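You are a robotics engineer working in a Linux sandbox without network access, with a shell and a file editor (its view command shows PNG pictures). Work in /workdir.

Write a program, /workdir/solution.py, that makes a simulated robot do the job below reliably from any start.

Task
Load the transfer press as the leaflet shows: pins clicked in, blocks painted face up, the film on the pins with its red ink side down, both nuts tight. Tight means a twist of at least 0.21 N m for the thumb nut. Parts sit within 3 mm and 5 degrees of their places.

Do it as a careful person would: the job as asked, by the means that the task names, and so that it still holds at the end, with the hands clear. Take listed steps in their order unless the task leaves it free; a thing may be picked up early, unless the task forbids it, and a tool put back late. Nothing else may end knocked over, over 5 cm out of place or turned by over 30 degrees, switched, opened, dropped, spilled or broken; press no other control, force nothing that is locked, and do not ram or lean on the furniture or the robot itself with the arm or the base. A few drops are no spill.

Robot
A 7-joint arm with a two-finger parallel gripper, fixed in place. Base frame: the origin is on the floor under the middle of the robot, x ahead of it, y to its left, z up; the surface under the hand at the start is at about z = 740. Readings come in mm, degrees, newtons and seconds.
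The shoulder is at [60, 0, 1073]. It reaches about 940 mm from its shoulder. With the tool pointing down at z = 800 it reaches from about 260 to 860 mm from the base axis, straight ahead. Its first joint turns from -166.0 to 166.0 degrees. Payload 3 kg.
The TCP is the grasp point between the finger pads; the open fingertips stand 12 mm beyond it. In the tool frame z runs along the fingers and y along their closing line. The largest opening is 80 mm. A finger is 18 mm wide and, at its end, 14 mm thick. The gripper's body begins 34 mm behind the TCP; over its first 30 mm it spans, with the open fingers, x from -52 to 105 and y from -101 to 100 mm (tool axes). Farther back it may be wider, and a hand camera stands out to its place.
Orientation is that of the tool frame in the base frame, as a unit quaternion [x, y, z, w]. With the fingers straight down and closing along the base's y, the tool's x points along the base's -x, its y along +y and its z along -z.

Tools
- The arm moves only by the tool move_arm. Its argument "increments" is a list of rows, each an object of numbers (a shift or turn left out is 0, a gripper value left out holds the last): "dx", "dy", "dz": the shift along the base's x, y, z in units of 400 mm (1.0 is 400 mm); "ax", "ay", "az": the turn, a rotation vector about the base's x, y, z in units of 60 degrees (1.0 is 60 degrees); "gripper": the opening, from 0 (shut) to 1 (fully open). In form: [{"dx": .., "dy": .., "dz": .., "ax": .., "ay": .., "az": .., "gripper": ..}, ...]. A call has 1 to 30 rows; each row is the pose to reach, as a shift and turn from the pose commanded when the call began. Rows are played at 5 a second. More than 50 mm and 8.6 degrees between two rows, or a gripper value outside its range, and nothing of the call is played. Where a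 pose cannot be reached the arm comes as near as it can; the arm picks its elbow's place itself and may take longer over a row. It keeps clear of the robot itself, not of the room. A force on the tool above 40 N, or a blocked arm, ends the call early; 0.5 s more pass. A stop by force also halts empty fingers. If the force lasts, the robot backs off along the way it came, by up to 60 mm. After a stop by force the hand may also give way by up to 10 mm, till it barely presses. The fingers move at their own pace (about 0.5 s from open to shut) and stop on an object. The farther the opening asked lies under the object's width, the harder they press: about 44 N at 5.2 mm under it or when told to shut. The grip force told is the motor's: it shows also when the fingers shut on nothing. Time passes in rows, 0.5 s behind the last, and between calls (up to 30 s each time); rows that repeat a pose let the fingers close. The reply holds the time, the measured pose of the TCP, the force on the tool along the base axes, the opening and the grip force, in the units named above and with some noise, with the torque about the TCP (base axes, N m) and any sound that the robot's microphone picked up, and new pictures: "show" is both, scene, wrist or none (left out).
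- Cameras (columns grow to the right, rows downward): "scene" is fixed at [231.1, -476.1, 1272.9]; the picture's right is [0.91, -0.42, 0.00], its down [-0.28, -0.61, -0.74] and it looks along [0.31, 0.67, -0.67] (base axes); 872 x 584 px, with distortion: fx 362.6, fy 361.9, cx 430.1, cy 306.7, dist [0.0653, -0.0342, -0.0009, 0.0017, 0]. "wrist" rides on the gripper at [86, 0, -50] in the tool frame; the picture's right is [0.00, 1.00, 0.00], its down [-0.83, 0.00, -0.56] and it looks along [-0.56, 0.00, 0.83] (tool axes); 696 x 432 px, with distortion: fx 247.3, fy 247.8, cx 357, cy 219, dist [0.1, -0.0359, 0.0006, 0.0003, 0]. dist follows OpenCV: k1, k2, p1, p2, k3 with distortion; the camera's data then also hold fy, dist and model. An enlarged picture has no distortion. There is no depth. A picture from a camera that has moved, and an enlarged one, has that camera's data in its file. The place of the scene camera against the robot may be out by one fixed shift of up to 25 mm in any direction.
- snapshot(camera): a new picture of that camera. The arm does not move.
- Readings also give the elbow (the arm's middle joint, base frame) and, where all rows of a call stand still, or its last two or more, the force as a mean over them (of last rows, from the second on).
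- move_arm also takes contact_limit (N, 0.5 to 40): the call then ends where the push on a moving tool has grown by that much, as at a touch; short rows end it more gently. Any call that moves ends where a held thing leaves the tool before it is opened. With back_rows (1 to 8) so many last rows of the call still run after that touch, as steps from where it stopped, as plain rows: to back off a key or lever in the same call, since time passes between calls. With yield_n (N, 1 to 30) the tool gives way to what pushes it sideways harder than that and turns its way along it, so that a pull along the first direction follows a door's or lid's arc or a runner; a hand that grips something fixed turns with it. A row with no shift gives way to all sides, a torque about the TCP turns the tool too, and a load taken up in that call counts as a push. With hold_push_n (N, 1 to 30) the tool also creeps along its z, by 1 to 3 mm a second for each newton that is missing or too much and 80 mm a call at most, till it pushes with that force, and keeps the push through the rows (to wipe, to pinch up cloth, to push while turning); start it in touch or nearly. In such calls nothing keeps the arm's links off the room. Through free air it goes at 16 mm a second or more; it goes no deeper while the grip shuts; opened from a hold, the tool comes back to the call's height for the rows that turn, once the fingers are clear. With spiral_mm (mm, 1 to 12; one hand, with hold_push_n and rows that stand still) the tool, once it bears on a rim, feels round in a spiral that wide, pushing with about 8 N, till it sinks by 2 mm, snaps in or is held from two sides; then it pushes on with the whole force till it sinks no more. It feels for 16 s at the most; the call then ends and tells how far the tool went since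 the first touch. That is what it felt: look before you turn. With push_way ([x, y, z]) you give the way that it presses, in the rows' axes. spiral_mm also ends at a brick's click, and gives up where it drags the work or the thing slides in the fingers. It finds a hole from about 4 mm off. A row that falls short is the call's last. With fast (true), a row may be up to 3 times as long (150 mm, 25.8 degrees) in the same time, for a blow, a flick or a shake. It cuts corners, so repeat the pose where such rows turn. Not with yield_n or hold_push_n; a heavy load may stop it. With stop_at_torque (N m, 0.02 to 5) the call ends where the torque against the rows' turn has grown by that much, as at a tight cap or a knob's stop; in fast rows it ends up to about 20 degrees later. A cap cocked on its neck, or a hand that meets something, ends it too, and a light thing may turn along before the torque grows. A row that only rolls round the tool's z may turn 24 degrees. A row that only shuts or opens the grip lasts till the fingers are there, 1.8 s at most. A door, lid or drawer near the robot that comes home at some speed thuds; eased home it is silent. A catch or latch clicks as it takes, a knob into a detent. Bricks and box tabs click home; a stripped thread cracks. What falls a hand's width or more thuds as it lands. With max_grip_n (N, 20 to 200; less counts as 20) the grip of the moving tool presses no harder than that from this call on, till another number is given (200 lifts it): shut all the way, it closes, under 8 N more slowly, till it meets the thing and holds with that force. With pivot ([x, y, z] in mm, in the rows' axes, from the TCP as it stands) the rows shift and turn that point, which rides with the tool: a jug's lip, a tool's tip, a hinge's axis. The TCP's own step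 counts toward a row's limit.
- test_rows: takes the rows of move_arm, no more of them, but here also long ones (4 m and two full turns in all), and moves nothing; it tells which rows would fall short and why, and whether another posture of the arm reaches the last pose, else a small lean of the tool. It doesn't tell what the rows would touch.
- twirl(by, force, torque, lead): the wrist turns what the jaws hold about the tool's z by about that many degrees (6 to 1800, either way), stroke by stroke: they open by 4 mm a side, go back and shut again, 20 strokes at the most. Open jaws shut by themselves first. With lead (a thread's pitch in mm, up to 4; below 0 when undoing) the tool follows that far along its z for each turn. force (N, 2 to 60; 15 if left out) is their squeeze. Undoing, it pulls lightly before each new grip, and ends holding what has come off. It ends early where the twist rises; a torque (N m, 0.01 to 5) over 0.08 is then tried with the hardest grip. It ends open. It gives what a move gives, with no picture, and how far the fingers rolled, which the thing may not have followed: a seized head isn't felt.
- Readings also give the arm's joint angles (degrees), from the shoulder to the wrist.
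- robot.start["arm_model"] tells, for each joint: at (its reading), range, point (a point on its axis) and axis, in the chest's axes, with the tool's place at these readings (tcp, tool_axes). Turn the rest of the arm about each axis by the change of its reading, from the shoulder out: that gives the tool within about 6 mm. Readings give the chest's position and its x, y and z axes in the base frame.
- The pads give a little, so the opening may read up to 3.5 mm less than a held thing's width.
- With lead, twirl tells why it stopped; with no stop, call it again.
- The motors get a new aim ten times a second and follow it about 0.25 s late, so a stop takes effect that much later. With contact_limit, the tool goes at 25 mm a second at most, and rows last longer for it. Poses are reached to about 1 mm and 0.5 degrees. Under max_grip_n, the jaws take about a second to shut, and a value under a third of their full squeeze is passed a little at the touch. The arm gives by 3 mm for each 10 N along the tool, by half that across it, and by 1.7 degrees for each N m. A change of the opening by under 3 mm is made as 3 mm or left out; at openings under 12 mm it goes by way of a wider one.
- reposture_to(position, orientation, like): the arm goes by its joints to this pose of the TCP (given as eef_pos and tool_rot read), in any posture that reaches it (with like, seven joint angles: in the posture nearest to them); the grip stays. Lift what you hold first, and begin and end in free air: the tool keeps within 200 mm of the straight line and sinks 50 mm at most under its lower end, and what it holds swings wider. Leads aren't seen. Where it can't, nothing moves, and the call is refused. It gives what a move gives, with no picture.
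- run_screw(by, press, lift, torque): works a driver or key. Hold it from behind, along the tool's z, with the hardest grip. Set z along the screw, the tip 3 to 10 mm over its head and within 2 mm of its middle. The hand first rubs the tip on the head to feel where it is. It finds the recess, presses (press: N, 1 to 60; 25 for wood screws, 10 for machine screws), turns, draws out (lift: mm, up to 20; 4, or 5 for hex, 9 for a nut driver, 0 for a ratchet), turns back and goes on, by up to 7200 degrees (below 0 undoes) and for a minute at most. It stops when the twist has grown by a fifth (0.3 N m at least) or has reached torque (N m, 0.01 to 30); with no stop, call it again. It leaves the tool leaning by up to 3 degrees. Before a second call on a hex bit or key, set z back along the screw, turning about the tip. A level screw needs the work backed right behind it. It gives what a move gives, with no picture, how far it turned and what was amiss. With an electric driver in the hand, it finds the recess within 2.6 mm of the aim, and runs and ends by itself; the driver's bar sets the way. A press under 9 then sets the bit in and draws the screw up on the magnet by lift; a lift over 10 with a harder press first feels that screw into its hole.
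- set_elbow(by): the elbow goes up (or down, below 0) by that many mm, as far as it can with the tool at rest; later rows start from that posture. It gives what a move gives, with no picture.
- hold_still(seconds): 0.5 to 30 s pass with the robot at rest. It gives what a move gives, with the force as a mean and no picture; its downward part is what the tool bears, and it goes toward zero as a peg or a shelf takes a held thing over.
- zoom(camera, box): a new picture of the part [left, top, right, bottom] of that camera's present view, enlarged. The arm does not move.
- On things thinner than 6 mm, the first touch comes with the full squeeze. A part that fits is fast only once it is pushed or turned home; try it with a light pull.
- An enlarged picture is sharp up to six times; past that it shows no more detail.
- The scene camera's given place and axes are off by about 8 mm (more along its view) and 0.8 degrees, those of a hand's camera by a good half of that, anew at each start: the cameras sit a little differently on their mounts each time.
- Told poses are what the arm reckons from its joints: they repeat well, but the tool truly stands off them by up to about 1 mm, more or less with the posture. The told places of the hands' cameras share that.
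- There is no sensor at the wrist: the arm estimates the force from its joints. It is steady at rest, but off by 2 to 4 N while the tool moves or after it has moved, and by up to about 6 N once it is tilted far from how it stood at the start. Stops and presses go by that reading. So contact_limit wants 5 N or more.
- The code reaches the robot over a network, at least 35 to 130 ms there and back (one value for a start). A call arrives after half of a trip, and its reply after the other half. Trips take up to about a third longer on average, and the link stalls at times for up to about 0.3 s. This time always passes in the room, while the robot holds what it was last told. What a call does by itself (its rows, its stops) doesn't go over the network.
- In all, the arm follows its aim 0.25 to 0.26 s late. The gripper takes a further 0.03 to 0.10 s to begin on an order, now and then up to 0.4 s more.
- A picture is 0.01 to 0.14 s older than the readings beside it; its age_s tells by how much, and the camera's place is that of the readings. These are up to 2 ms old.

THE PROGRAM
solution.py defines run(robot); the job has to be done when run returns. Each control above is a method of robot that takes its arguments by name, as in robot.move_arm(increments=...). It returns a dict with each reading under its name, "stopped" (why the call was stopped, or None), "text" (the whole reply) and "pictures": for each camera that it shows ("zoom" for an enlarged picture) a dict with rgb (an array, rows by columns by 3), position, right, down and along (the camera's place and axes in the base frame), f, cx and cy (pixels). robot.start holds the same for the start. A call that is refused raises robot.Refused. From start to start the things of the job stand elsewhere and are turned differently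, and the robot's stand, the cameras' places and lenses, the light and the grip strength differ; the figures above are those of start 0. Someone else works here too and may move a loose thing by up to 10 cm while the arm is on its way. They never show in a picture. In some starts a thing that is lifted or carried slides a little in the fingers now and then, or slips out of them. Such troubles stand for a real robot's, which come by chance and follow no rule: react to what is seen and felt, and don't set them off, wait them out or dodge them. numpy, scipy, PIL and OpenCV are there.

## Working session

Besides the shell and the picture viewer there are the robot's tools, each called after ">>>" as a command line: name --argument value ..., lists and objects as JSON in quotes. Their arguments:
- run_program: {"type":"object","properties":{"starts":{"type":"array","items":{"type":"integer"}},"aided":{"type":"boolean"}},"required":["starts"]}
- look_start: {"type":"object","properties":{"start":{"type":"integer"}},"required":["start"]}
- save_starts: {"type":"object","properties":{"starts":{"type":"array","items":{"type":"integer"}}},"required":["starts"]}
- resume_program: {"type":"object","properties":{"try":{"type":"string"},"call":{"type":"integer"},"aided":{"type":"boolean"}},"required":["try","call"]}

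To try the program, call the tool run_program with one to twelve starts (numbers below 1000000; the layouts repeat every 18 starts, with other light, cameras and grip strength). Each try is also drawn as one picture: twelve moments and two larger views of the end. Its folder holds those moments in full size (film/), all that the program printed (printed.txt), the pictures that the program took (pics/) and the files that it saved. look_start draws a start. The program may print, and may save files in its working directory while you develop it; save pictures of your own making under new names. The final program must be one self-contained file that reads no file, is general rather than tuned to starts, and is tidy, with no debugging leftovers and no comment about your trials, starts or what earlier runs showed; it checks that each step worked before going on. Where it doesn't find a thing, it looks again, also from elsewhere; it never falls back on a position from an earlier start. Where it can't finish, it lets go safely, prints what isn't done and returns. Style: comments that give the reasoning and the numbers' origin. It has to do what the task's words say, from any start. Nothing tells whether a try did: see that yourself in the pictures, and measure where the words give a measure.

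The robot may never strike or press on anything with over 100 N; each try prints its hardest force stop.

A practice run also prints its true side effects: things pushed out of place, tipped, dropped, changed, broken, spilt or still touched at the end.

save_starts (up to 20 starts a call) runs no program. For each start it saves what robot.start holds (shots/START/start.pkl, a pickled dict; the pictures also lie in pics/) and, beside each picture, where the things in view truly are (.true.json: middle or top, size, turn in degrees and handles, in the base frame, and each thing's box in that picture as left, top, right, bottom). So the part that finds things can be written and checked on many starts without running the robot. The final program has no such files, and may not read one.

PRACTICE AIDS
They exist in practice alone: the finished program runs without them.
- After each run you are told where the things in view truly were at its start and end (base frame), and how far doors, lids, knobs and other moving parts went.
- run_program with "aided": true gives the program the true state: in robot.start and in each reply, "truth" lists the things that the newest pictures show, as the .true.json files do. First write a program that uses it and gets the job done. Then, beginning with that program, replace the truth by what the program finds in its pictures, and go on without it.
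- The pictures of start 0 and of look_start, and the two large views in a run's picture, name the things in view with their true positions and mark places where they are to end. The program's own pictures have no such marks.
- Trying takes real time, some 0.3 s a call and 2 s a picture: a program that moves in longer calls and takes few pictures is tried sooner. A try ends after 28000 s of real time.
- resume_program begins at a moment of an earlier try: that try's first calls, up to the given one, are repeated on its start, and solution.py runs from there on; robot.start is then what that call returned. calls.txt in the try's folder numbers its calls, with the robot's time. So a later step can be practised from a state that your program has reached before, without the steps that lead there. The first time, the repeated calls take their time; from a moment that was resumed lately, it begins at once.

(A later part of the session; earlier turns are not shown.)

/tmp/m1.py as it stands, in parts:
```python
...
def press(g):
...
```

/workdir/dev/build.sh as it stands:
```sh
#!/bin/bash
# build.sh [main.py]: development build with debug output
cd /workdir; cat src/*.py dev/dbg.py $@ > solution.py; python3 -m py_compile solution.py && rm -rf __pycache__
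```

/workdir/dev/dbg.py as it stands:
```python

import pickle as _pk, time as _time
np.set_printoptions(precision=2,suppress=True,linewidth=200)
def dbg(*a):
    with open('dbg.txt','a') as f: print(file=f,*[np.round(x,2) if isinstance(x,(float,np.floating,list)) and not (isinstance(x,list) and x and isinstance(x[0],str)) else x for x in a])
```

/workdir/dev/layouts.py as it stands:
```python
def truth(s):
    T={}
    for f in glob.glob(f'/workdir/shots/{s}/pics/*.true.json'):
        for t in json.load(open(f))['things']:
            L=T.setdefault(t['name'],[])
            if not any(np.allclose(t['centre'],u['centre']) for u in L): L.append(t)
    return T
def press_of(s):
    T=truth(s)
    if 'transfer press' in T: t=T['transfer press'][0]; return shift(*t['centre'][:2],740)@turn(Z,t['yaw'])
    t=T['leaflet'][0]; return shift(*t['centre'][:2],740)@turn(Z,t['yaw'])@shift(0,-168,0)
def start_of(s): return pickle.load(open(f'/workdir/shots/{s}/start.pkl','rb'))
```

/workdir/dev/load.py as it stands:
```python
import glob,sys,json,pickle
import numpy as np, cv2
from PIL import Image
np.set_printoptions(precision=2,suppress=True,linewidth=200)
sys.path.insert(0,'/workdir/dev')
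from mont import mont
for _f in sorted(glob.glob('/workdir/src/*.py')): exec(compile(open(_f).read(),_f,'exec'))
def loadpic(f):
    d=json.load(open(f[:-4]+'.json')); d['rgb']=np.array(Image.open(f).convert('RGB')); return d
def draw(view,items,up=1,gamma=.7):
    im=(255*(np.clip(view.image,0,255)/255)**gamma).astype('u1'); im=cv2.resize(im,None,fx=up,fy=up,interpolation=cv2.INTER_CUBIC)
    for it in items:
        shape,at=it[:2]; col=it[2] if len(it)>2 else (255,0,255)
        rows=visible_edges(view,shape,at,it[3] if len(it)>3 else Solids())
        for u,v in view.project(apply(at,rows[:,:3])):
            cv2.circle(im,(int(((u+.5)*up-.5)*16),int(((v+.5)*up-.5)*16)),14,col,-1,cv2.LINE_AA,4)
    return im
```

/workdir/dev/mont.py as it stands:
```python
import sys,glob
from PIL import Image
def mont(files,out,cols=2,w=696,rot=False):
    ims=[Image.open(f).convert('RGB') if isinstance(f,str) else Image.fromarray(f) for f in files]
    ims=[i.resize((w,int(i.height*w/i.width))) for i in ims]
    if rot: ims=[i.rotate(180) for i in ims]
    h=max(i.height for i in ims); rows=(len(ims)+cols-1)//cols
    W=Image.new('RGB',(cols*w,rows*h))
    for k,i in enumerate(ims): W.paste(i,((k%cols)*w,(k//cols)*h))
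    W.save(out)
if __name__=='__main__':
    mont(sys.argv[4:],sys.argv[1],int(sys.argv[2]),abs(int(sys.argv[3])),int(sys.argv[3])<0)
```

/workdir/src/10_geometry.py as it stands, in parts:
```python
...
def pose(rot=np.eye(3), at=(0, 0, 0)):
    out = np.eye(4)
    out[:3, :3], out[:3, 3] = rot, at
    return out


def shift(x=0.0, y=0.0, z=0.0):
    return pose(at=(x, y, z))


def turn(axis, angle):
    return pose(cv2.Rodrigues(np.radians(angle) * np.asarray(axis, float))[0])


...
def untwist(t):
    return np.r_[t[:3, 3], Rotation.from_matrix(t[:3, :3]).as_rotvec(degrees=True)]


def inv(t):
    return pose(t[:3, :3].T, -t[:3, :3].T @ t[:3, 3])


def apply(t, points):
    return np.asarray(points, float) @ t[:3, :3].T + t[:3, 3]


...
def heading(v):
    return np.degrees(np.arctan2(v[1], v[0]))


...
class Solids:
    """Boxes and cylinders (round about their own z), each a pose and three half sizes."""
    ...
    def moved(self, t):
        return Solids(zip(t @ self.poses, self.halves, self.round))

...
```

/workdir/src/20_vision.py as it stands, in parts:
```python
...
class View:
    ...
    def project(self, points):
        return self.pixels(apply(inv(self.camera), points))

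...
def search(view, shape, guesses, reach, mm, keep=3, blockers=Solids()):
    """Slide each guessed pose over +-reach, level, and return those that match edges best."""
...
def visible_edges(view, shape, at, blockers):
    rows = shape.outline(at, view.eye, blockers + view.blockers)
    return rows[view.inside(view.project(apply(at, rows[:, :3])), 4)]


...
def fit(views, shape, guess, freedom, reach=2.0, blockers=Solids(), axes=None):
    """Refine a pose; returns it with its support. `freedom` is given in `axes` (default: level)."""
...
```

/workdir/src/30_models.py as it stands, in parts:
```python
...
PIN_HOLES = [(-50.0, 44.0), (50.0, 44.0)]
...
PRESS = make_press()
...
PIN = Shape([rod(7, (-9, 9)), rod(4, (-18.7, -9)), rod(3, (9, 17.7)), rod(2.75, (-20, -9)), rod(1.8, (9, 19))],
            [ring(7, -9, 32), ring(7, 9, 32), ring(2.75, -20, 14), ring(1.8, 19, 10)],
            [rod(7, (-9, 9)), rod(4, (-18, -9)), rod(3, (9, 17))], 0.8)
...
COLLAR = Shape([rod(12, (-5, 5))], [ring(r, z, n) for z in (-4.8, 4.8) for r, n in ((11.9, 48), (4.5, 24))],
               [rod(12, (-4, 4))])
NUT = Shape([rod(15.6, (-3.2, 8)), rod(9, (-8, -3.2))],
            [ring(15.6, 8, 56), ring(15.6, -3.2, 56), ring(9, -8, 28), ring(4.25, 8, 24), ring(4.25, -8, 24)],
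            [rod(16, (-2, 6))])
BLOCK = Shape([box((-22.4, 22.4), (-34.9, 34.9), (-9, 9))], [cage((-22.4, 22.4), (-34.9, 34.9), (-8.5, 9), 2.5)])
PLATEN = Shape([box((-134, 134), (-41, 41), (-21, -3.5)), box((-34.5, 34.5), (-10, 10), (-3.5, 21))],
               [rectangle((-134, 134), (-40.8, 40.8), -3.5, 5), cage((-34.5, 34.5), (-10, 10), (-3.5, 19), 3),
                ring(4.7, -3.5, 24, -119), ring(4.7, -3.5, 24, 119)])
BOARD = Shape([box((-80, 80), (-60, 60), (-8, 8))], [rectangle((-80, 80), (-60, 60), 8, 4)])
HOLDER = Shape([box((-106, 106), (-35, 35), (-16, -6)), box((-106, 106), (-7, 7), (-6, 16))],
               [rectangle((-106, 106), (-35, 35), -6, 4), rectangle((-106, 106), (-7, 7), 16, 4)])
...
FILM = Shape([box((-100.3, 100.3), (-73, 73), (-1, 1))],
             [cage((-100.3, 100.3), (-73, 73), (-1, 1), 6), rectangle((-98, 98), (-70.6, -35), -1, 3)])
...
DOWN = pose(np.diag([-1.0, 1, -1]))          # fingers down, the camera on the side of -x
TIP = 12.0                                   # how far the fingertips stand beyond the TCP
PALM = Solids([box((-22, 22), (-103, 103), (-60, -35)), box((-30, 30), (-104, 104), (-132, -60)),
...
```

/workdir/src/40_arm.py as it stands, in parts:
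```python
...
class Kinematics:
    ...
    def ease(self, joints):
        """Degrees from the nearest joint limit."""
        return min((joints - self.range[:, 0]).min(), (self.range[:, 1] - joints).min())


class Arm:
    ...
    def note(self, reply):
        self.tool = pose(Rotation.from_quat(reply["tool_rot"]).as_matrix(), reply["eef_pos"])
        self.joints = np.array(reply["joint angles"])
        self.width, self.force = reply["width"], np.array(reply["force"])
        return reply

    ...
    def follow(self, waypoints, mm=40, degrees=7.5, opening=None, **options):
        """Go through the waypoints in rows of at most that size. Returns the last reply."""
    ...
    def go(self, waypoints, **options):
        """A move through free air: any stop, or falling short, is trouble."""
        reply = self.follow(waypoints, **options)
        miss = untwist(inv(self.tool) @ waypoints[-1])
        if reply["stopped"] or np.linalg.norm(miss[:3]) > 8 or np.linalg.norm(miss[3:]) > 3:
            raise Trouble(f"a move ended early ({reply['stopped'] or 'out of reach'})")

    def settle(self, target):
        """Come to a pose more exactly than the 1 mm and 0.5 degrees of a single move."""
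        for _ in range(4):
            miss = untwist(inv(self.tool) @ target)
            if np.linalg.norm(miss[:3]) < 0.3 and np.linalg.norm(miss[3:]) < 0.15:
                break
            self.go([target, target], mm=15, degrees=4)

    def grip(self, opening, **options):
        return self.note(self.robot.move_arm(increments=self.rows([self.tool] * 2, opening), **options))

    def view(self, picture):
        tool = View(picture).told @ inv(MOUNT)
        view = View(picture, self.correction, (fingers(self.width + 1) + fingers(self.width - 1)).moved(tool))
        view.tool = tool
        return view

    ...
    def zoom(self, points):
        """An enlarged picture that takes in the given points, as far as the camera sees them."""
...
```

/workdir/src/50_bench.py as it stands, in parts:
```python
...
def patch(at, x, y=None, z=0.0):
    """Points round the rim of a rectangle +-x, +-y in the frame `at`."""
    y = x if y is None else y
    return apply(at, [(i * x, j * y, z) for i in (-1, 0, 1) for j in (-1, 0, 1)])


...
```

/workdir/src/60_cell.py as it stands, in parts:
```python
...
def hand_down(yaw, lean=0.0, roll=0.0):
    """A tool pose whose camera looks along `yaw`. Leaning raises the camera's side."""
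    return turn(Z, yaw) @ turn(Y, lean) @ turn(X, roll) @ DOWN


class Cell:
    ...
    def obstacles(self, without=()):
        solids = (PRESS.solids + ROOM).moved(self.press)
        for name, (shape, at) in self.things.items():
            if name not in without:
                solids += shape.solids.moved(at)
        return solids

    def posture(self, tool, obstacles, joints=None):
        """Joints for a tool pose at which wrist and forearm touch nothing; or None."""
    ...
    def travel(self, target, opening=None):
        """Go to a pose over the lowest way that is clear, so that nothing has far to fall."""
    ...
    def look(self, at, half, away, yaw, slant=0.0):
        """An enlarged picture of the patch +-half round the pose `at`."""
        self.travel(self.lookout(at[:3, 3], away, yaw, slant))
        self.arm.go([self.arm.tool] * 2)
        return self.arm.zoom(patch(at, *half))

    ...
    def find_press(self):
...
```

```bash
cd /workdir && cat > /tmp/k.py <<'E'
exec(open('dev/load.py').read()); exec(open('dev/layouts.py').read())
PS=pickle.load(open('dev/presses.pkl','rb'))
class R: pass
for s in (0,1,4,7,9,11,14,17):
    r=R(); r.start=start_of(s); c=Cell(r); P=c.press=PS[s]; K=c.arm.kinematics; ob=c.obstacles()
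    print('start',s)
    def t(tool):
        j=c.posture(tool,ob); return '  -' if j is None else '%3d'%K.ease(j)
    for x in (119,-119):
        print(' regrasp',x,' '.join(f'{y}:'+t(pose(hand_down(c.facing+y,62)[:3,:3],apply(P,(x,-42,55)))) for y in range(90,271,15)))
    for x in (50,-50):
        print(' insert ',x,' '.join(f'{y}:'+t(pose(hand_down(c.facing+y,-28)[:3,:3],apply(P,(x,40,57)))) for y in range(-90,91,15)))
    for side in (90,-90):
        pick=pose(hand_down(c.facing+side)[:3,:3],apply(P,(-270,15,150)))
        out=[]
        for tilt in (15,20,30,45):
            place=P@shift(0,44,62)@turn(X,-tilt)@shift(0,-125,0)@turn(X,90)@pose(hand_down(90+side)[:3,:3])
            j=c.posture(place,ob); out.append(None if j is None else j.round())
        print(' film',side,t(pick),place[:3,2].round(2),out)
E
python3 /tmp/k.py
```

```text
start 0
 regrasp 119 90: 53 105: 51 120:  - 135:  6 150:  - 165:  - 180:  - 195: 50 210: 54 225: 57 240: 53 255: 48 270: 42
 regrasp -119 90: 50 105: 43 120: 38 135: 37 150:  - 165:  - 180:  - 195:  - 210: 36 225: 38 240: 43 255: 49 270: 58
 insert  50 -90: 11 -75: 20 -60: 36 -45: 28 -30: 23 -15: 23 0: 27 15: 36 30: 48 45: 59 60: 60 75: 58 90: 56
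 insert  -50 -90:  6 -75: 10 -60: 20 -45: 30 -30: 22 -15: 19 0: 21 15: 27 30: 39 45: 51 60: 56 75: 60 90: 61
 film 90  49 [ 0.5   0.5  -0.71] [None, None, array([ 110.,   71.,  -74.,  152.,  158.,   74., -199.]), None]
 film -90  19 [ 0.5   0.5  -0.71] [array([ 123.,  -51., -120.,  144.,  141.,   40., -121.]), array([-108.,  -27.,  130.,  151.,  153.,   68.,  -65.]), array([ 130.,  -34., -116.,  140.,  156.,   25., -112.]), None]
start 1
 regrasp 119 90: 50 105: 46 120:  - 135:  - 150:  - 165:  - 180: 48 195: 50 210: 50 225: 46 240: 40 255: 31 270:  -
 regrasp -119 90: 56 105: 50 120: 43 135:  - 150:  - 165:  - 180:  - 195:  - 210: 46 225: 50 240: 56 255: 56 270: 51
 insert  50 -90: 22 -75: 35 -60: 42 -45: 34 -30: 31 -15: 32 0: 38 15: 47 30: 53 45: 52 60: 49 75: 46 90: 42
 insert  -50 -90: 13 -75: 23 -60: 38 -45: 33 -30: 28 -15: 26 0: 30 15: 38 30: 49 45: 58 60: 56 75: 54 90: 51
 film 90  57 [ 0.    0.71 -0.71] [None, None, None, array([   2.,   47.,   69.,  134.,   44.,  -20., -180.])]
 film -90  28 [ 0.    0.71 -0.71] [array([  7.,  39.,  44., 132., 134.,  45., -97.]), array([  -5.,   48.,   58.,  129.,  137.,   29., -107.]), None, array([  1.,  48.,  69., 133.,  46., -21.,  -3.])]
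start 4
 regrasp 119 90: 43 105: 38 120: 10 135:  - 150:  - 165:  - 180: 16 195: 42 210: 42 225: 37 240: 28 255:  - 270:  -
 regrasp -119 90: 52 105: 54 120: 51 135:  6 150:  - 165:  - 180:  - 195:  - 210: 54 225: 55 240: 52 255: 48 270: 42
 insert  50 -90: 28 -75: 41 -60: 46 -45: 43 -30: 39 -15: 40 0: 46 15: 46 30: 44 45: 42 60: 37 75: 31 90:  -
 insert  -50 -90: 19 -75: 30 -60: 46 -45: 41 -30: 35 -15: 34 0: 38 15: 45 30: 50 45: 49 60: 47 75: 43 90: 39
 film 90  67 [ 0.5   0.5  -0.71] [None, None, None, array([ -29.,   45.,   58.,  120.,   51.,  -13., -183.])]
 film -90  29 [ 0.5   0.5  -0.71] [None, None, None, array([-29.,  45.,  58., 120.,  51., -13.,  -3.])]
start 7
 regrasp 119 90: 47 105: 50 120: 49 135: 37 150:  - 165:  - 180:  - 195:  - 210: 49 225: 50 240: 48 255: 43 270: 36
 regrasp -119 90: 40 105: 46 120: 50 135: 51 150: 44 165:  - 180:  - 195:  - 210:  - 225: 49 240: 51 255: 50 270: 47
 insert  50 -90: 11 -75: 21 -60: 34 -45: 50 -30: 41 -15: 36 0: 36 15: 40 30: 48 45: 49 60: 47 75: 45 90: 41
 insert  -50 -90:  6 -75: 16 -60: 26 -45: 40 -30: 45 -15: 38 0: 35 15: 37 30: 43 45: 50 60: 49 75: 47 90: 44
 film 90  52 [ 0.5   0.5  -0.71] [None, None, None, array([ 35.,  30.,   8., 131.,   1., -25., -96.])]
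 film -90  10 [ 0.5   0.5  -0.71] [None, None, None, array([ 35.,  30.,   8., 131.,   1., -25.,  84.])]
start 9
 regrasp 119 90: 58 105: 53 120: 47 135: 46 150:  - 165:  - 180:  - 195:  - 210: 39 225: 46 240: 50 255: 57 270: 55
 regrasp -119 90: 46 105: 51 120: 56 135: 56 150: 51 165: 31 180:  - 195:  - 210:  - 225:  - 240: 51 255: 53 270: 58
 insert  50 -90:  6 -75:  7 -60: 16 -45: 27 -30: 34 -15: 26 0: 23 15: 25 30: 31 45: 42 60: 54 75: 60 90: 58
 insert  -50 -90:  8 -75:  6 -60: 11 -45: 21 -30: 36 -15: 32 0: 26 15: 25 30: 28 45: 37 60: 48 75: 59 90: 58
 film 90  61 [ 0.5   0.5  -0.71] [None, None, None, None]
 film -90   9 [ 0.5   0.5  -0.71] [None, None, None, None]
start 11
 regrasp 119 90: 49 105: 35 120:  - 135:  - 150:  - 165:  - 180: 46 195: 49 210: 54 225: 57 240: 52 255: 47 270: 41
 regrasp -119 90: 40 105: 34 120: 30 135: 28 150:  6 165:  - 180:  - 195:  - 210: 29 225: 33 240: 39 255: 46 270: 54
 insert  50 -90: 11 -75: 21 -60: 31 -45: 22 -30: 19 -15: 21 0: 27 15: 39 30: 52 45: 56 60: 61 75: 60 90: 58
 insert  -50 -90:  6 -75:  8 -60: 19 -45: 22 -30: 16 -15: 15 0: 18 15: 27 30: 42 45: 47 60: 50 75: 55 90: 59
 film 90  38 [ 0.5   0.5  -0.71] [None, None, array([ 103.,   73.,  -75.,  156.,  156.,   86., -202.]), array([ 106.,   77.,  -85.,  151.,  134.,   79., -189.])]
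 film -90  24 [ 0.5   0.5  -0.71] [array([-24.,  23.,  25., 151., 133.,  62., -90.]), array([-21.,  18.,  25., 150., 135.,  55., -86.]), array([-17.,  12.,  26., 148., 134.,  40., -77.]), array([ -7.,   9.,  26., 141., 122.,  18., -55.])]
start 14
 regrasp 119 90: 32 105: 33 120: 15 135:  - 150:  - 165:  - 180: 10 195: 34 210: 33 225: 26 240:  - 255:  - 270:  -
 regrasp -119 90: 40 105: 44 120: 44 135: 13 150:  - 165:  - 180:  - 195:  - 210: 44 225: 45 240: 42 255: 36 270: 26
 insert  50 -90:  - -75: 28 -60: 32 -45: 34 -30: 35 -15: 35 0: 34 15: 32 30: 28 45:  - 60:  - 75:  - 90:  -
 insert  -50 -90: 24 -75: 35 -60: 38 -45: 40 -30: 41 -15: 41 0: 41 15: 40 30: 38 45: 35 60: 30 75:  - 90:  -
 film 90  51 [ 0.    0.71 -0.71] [None, None, array([  19.,   65.,   54.,  114.,   -1.,  -27., -148.]), array([  38.,   45.,   38.,  108.,   31.,   -7., -154.])]
 film -90  28 [ 0.    0.71 -0.71] [None, None, array([ 19.,  65.,  54., 114.,  -1., -27.,  32.]), array([ 38.,  45.,  38., 108.,  31.,  -7.,  26.])]
start 17
 regrasp 119 90: 45 105: 43 120:  - 135:  - 150:  - 165:  - 180: 35 195: 43 210: 47 225: 54 240: 57 255: 52 270: 47
 regrasp -119 90: 41 105: 35 120: 30 135: 27 150: 18 165:  - 180:  - 195:  - 210: 26 225: 30 240: 35 255: 41 270: 49
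 insert  50 -90:  6 -75: 14 -60: 30 -45: 22 -30: 17 -15: 18 0: 22 15: 33 30: 47 45: 51 60: 55 75: 60 90: 62
 insert  -50 -90:  7 -75:  6 -60: 11 -45: 23 -30: 16 -15: 14 0: 15 15: 21 30: 36 45: 44 60: 47 75: 50 90: 55
 film 90  39 [ 0.5   0.5  -0.71] [None, None, array([ -87.,   91.,   64.,  147., -153.,   24.,  -43.]), None]
 film -90  18 [ 0.5   0.5  -0.71] [array([ -51.,   33.,   52.,  154.,  137.,   53., -106.]), array([ -70.,   53.,   67.,  149.,  144.,   31., -128.]), None, None]
```

```bash
cd /workdir && sed -i 's/^TIP = 12.0  /TIP = 12.8  /' src/30_models.py && cat > dev/exp.py <<'E'
def show(c,tag,r):
    dbg(tag,'tcp',apply(inv(c.press),c.arm.tool[:3,3]),'F',r['force'],'T',r['ft_torque'],'w',r['width'],'g',r['grasp_force'],'stop',r['stopped'],'|',[l for l in r['text'].split('\n') if l.split(':')[0] not in STD and l!=r['stopped']])
STD=['clock', 'eef_pos', 'tool_rot', 'force', 'mean force', 'ft_torque', 'width', 'grasp_force', 'joint angles', 'elbow', "joints allow a turn about the tool's z of", 'chest position', 'chest axes','truth']
def rel(c,at): 
    r=inv(c.press)@at; return np.r_[r[:3,3],heading(r[:3,0]),r[:3,2]]
def setup(robot):
    c=Cell(robot)
    if 'arm_model' in robot.start and robot.start['clock']==0: c.find_press(); del c.things['unseen']
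    T={}
    for t in robot.start['truth']: T.setdefault(t['name'],[]).append(t)
    for n,S in (('fittings board',BOARD),('film holder',HOLDER),('press platen',PLATEN),('white painting block',BLOCK),('yellow painting block',BLOCK),('blue painting block',BLOCK),('thumb nut',NUT),('pressure collar',COLLAR)):
        for i,t in enumerate(T.get(n,[])): c.things[n.split()[0 if 'block' in n else 1]+(str(i) if S in(NUT,COLLAR) else '')]=(S,shift(*t['centre'])@turn(Z,t['yaw']))
    t=T['mounted film'][0]; c.things['film']=(FILM,shift(*t['centre'])@turn(Z,t['yaw'])@turn(X,-t['tilt']))
    for i,t in enumerate(T['register pin']): c.things[f'pin{i}']=(PIN,shift(*t['centre'])@turn(Z,t['yaw'])@turn(Y,-90))
    return c
def see_pin(c,v,at):
    gs=search(v,PIN,[shift(*at[:3,3])@turn(Z,a)@turn(Y,90) for a in range(0,360,6)],8,.25,keep=6)
    return max((fit([v],PIN,g,(2,2,.3,0,0,5),1) for g in gs),key=lambda f:f[1])
def inhand(c,S,guess,free,half=25):
    a=c.arm; v=a.zoom(patch(a.tool@guess,half)); 
    at,s=fit([v],S,v.tool@guess,free,2.5,axes=v.tool); h=inv(v.tool)@at
    dbg('inhand',s,untwist(h@inv(guess))[3:],h[:3,3]-guess[:3,3]); cv2.imwrite(f'h{len(IMS)}.png',draw(v,[(S,at)])[...,::-1]); IMS.append(1)
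    return h
IMS=[]
def draw(view,items,up=1,gamma=.7):
    im=(255*(np.clip(view.image,0,255)/255)**gamma).astype('u1'); im=cv2.resize(im,None,fx=up,fy=up,interpolation=cv2.INTER_CUBIC)
    for it in items:
        shape,at=it[:2]; col=it[2] if len(it)>2 else (255,0,255)
        rows=visible_edges(view,shape,at,it[3] if len(it)>3 else Solids())
        for u,v in view.project(apply(at,rows[:,:3])):
            cv2.circle(im,(int(((u+.5)*up-.5)*16),int(((v+.5)*up-.5)*16)),14,col,-1,cv2.LINE_AA,4)
    return im
def do_pin(c,i):
    robot=c.robot; a=c.arm; P=c.press; name=f'pin{i}'
    at=c.things[name][1]
    v=c.look(shift(*at[:3,3]),(30,30),140,c.facing); at,s=see_pin(c,v,at); dbg('pin',rel(c,at),s)
    tool=pose(hand_down(heading(at[:3,2]))[:3,:3],at[:3,3]+Z*(TIP+1.5-7))
    if c.posture(tool,c.obstacles()) is None: tool=tool@turn(Z,180)
    c.travel(shift(z=30)@tool,26); a.settle(shift(z=10)@tool); del c.things[name]
    show(c,'down',a.follow([tool,tool],mm=3,contact_limit=8)); show(c,'grip',a.grip(0))
    h=inv(a.tool)@at; h[1,3]=0
    a.go([shift(z=25)@a.tool]*2); h=inhand(c,PIN,h,(2,.3,2,.5,5,1)); c.held=(PIN,h)
    spot=P@shift(116,-42,47)@turn(Z,90+235)@turn(Y,90)
    for k in (1,):
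        tool=spot@turn(Z,0)@inv(h)
        # roll the pin about its axis so that the tool is upright
        tool=min((spot@turn(Z,r)@inv(h) for r in range(0,360)),key=lambda t:t[2,2])
    c.travel(shift(z=12)@tool); a.settle(shift(z=4)@tool)
    show(c,'lay',a.follow([shift(z=-2)@tool],mm=1,contact_limit=5)); show(c,'open',a.grip(19)); c.held=None
    a.zoom(patch(spot,30))
    show(c,'open',a.grip(28)); a.go([shift(z=30)@a.tool],mm=10)
    for k in range(3):
        v=a.zoom(patch(spot,30)); at,s=see_pin(c,v,spot); dbg('laid',rel(c,at),s); robot.hold_still(seconds=3)
    lean=62; R=hand_down(heading(at[:3,2]),lean)
    up=TIP*np.cos(np.radians(lean))+9*np.sin(np.radians(lean))+1-7
    tool=pose(R[:3,:3],at[:3,3]+Z*up+7.5*at[:3,2])
    c.travel(shift(z=25)@tool,24); v=a.zoom(patch(spot,30)); at2,s=fit([v],PIN,at,(2,2,.3,0,0,5),2); dbg('again',rel(c,at2),s)
    a.settle(shift(z=8)@tool)
    show(c,'down',a.follow([tool,tool],mm=3,contact_limit=8)); show(c,'grip',a.grip(0))
    h=inv(a.tool)@at; h[1,3]=0
    a.go([shift(z=25)@a.tool]*2); h=inhand(c,PIN,h,(2,.3,2,.5,5,1)); c.held=(PIN,h)
    seat=P@shift(*PIN_HOLES[i],49)
    tool=min((seat@turn(Z,r)@inv(h) for r in range(0,360)),key=lambda t:abs((heading(-t[:3,0])-c.facing-(-15,15)[1-i]+180)%360-180))
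    c.travel(shift(z=16)@tool); h=inhand(c,PIN,h,(2,.3,2,.5,5,1))
    v=a.zoom(patch(P@shift(0,0,40),135,60)); P2,s=fit([v],PRESS,P,(1,1,1,0,0,.1),1.5,PIN.solids.moved(a.tool@h)); dbg('local',s,untwist(inv(P)@P2))
    a.settle(shift(z=13)@tool); a.zoom(patch(seat,25))
    show(c,'in',a.follow([shift(z=-2)@tool],mm=1,contact_limit=6)); dbg('depth left',(a.tool@h)[2,3]-seat[2,3]); a.zoom(patch(seat,25))
    for f in (12,20,30):
        show(c,f'push{f}',a.note(robot.move_arm(increments=a.rows([a.tool]*8),hold_push_n=f,push_way=[0,0,-1]))); dbg('depth left',(a.tool@h)[2,3]-seat[2,3])
    h=inhand(c,PIN,h,(2,.3,2,.5,5,1))
    show(c,'open',a.grip(24)); c.held=None; a.go([shift(z=30)@a.tool]*2,mm=10) if 0 else a.follow([shift(z=35)@a.tool],mm=10)
    v=c.look(seat,(25,25),140,c.facing,35); at,s=fit([v],PIN,seat,(1,1,2,2,2,0),2); dbg('seated',rel(c,at),s)
    c.things[name]=(PIN,seat)
E
cat > dev/main_exp.py <<'E'
def run(robot):
    c=setup(robot)
    _pk.dump(dict(press=c.press,corr=c.arm.correction),open('log.pkl','wb'))
    do_pin(c,0); do_pin(c,1)
E
dev/build.sh dev/exp.py dev/main_exp.py
```

```text
(no output)
```

>>> run_program --starts '[0]' --aided true

```text
start 0: the program crashed; ended at 47 s after 25 calls; force stops 1, the hardest at 45 N; side effects: tp board is still touched; picture: runs/011_start0/film.png
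truly, at the start (base frame, mm): white painting block middle [476.0, 147.0, 749.0], turned -49.0 degrees; yellow painting block middle [686.0, 73.0, 749.0], turned 126.0 degrees; blue painting block middle [560.0, 72.0, 749.0], turned -131.0 degrees; pressure collar middle [337.0, 309.0, 761.0], turned 133.0 degrees; pressure collar middle [221.0, 318.0, 745.0], turned -65.0 degrees; mounted film middle [384.0, 467.0, 823.0], turned -42.0 degrees; press platen middle [757.0, 2.0, 761.0], turned 50.0 degrees; register pin middle [251.0, 442.0, 747.0], turned -149.0 degrees; thumb nut middle [312.0, 248.0, 748.0], turned -166.0 degrees; register pin middle [198.0, 409.0, 747.0], turned -131.0 degrees; thumb nut middle [467.0, 207.0, 748.0], turned -62.0 degrees; fittings board middle [314.0, 356.0, 748.0], turned -44.0 degrees; film holder middle [383.0, 465.0, 756.0], turned -42.0 degrees; transfer press middle [569.0, 257.0, 789.0], turned -45.0 degrees; leaflet middle [687.0, 376.0, 873.0], turned -45.0 degrees
truly, at the end (base frame, mm): white painting block middle [476.0, 147.0, 749.0], turned -49.0 degrees; yellow painting block middle [686.0, 73.0, 749.0], turned 126.0 degrees; blue painting block middle [560.0, 72.0, 749.0], turned -131.0 degrees; pressure collar middle [338.0, 308.0, 761.0], turned 132.0 degrees; pressure collar middle [221.0, 318.0, 745.0], turned -65.0 degrees; mounted film middle [384.0, 467.0, 823.0], turned -42.0 degrees; press platen middle [757.0, 2.0, 761.0], turned 50.0 degrees; register pin middle [251.0, 442.0, 747.0], turned -149.0 degrees; thumb nut middle [312.0, 248.0, 748.0], turned -166.0 degrees; register pin middle [198.0, 409.0, 747.0], turned -131.0 degrees; thumb nut middle [467.0, 207.0, 748.0], turned -62.0 degrees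; fittings board middle [314.0, 356.0, 748.0], turned -44.0 degrees; film holder middle [383.0, 465.0, 756.0], turned -42.0 degrees; transfer press middle [569.0, 257.0, 789.0], turned -45.0 degrees; leaflet middle [687.0, 376.0, 873.0], turned -45.0 degrees
truly, parts that move: brown mailer left inner wall turns from 90 (shut) to 0 (open) degrees: -0 at the start, -0 to -0 on the way, -0 at the end
Traceback (most recent call last):
  File "solution.py", line 964, in run
    do_pin(c,0); do_pin(c,1)
    ~~~~~~^^^^^
  File "solution.py", line 926, in do_pin
    c.travel(shift(z=30)@tool,26); a.settle(shift(z=10)@tool); del c.things[name]
                                   ~~~~~~~~^^^^^^^^^^^^^^^^^^
  File "solution.py", line 650, in settle
    self.go([target, target], mm=15, degrees=4)
    ~~~~~~~^^^^^^^^^^^^^^^^^^^^^^^^^^^^^^^^^^^^
  File "solution.py", line 642, in go
    raise Trouble(f"a move ended early ({reply['stopped'] or 'out of reach'})")
<run_path>.Trouble: a move ended early (stopped in row 2: the force on the tool passed its limit at 45 N (the readings are from after the stop); the commanded pose is now the measured one)
```

```bash
cd /workdir && R=$(ls -d runs/* | tail -1); cat $R/dbg.txt; python3 dev/mont.py /tmp/a.png 5 -380 $(ls $R/pics/*zoom.png | tail -n +6)
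```

```text
calibrated [568.91 257.18 740.34  -0.02  -0.06 -44.9 ] [-2.76 -2.92  2.15 -0.02 -0.03 -0.04] [0.8  0.81 0.91 0.8  0.89]
  per view [ 0.04 -0.02 -0.1   0.09  0.01 -0.   -0.05  0.04  0.03 -0.14  0.08  0.05  0.01 -0.12  0.05]
pin [-355.17  -92.32    7.   -178.13    0.25    0.97   -0.  ] 0.79
```

```bash
cd /workdir && cat > dev/main_collect.py <<'E'
def run(robot):
    c=Cell(robot); c.find_press(); out=[]
    raw=robot.zoom; truths=[robot.start['truth']]
    def zoom(**k):
        r=raw(**k); truths.append(r['truth']); return r
    robot.zoom=zoom
    for (x,y,hx,hy,yaw) in [(-265,-115,145,110,0),(-305,135,100,130,90),(-10,-135,150,90,0),(230,-120,150,105,0),(305,90,110,170,60)]:
        for dy,slant in((0,0),(60,20)):
            try:
                v=c.look(c.press@shift(x,y,8),(hx,hy),310,c.facing+yaw-dy*(1 if yaw else -1),slant); out.append(((x,y,hx,hy),dy)); 
            except Trouble as e: print(x,y,e)
    c.look(c.press@shift(135,72,4)@turn(X,58)@shift(0,230,0),(60,40),300,c.facing,45)
    _pk.dump(dict(press=c.press,corr=c.arm.correction,zones=out,truths=truths),open('log.pkl','wb'))
E
dev/build.sh dev/main_collect.py
```

```text
(no output)
```

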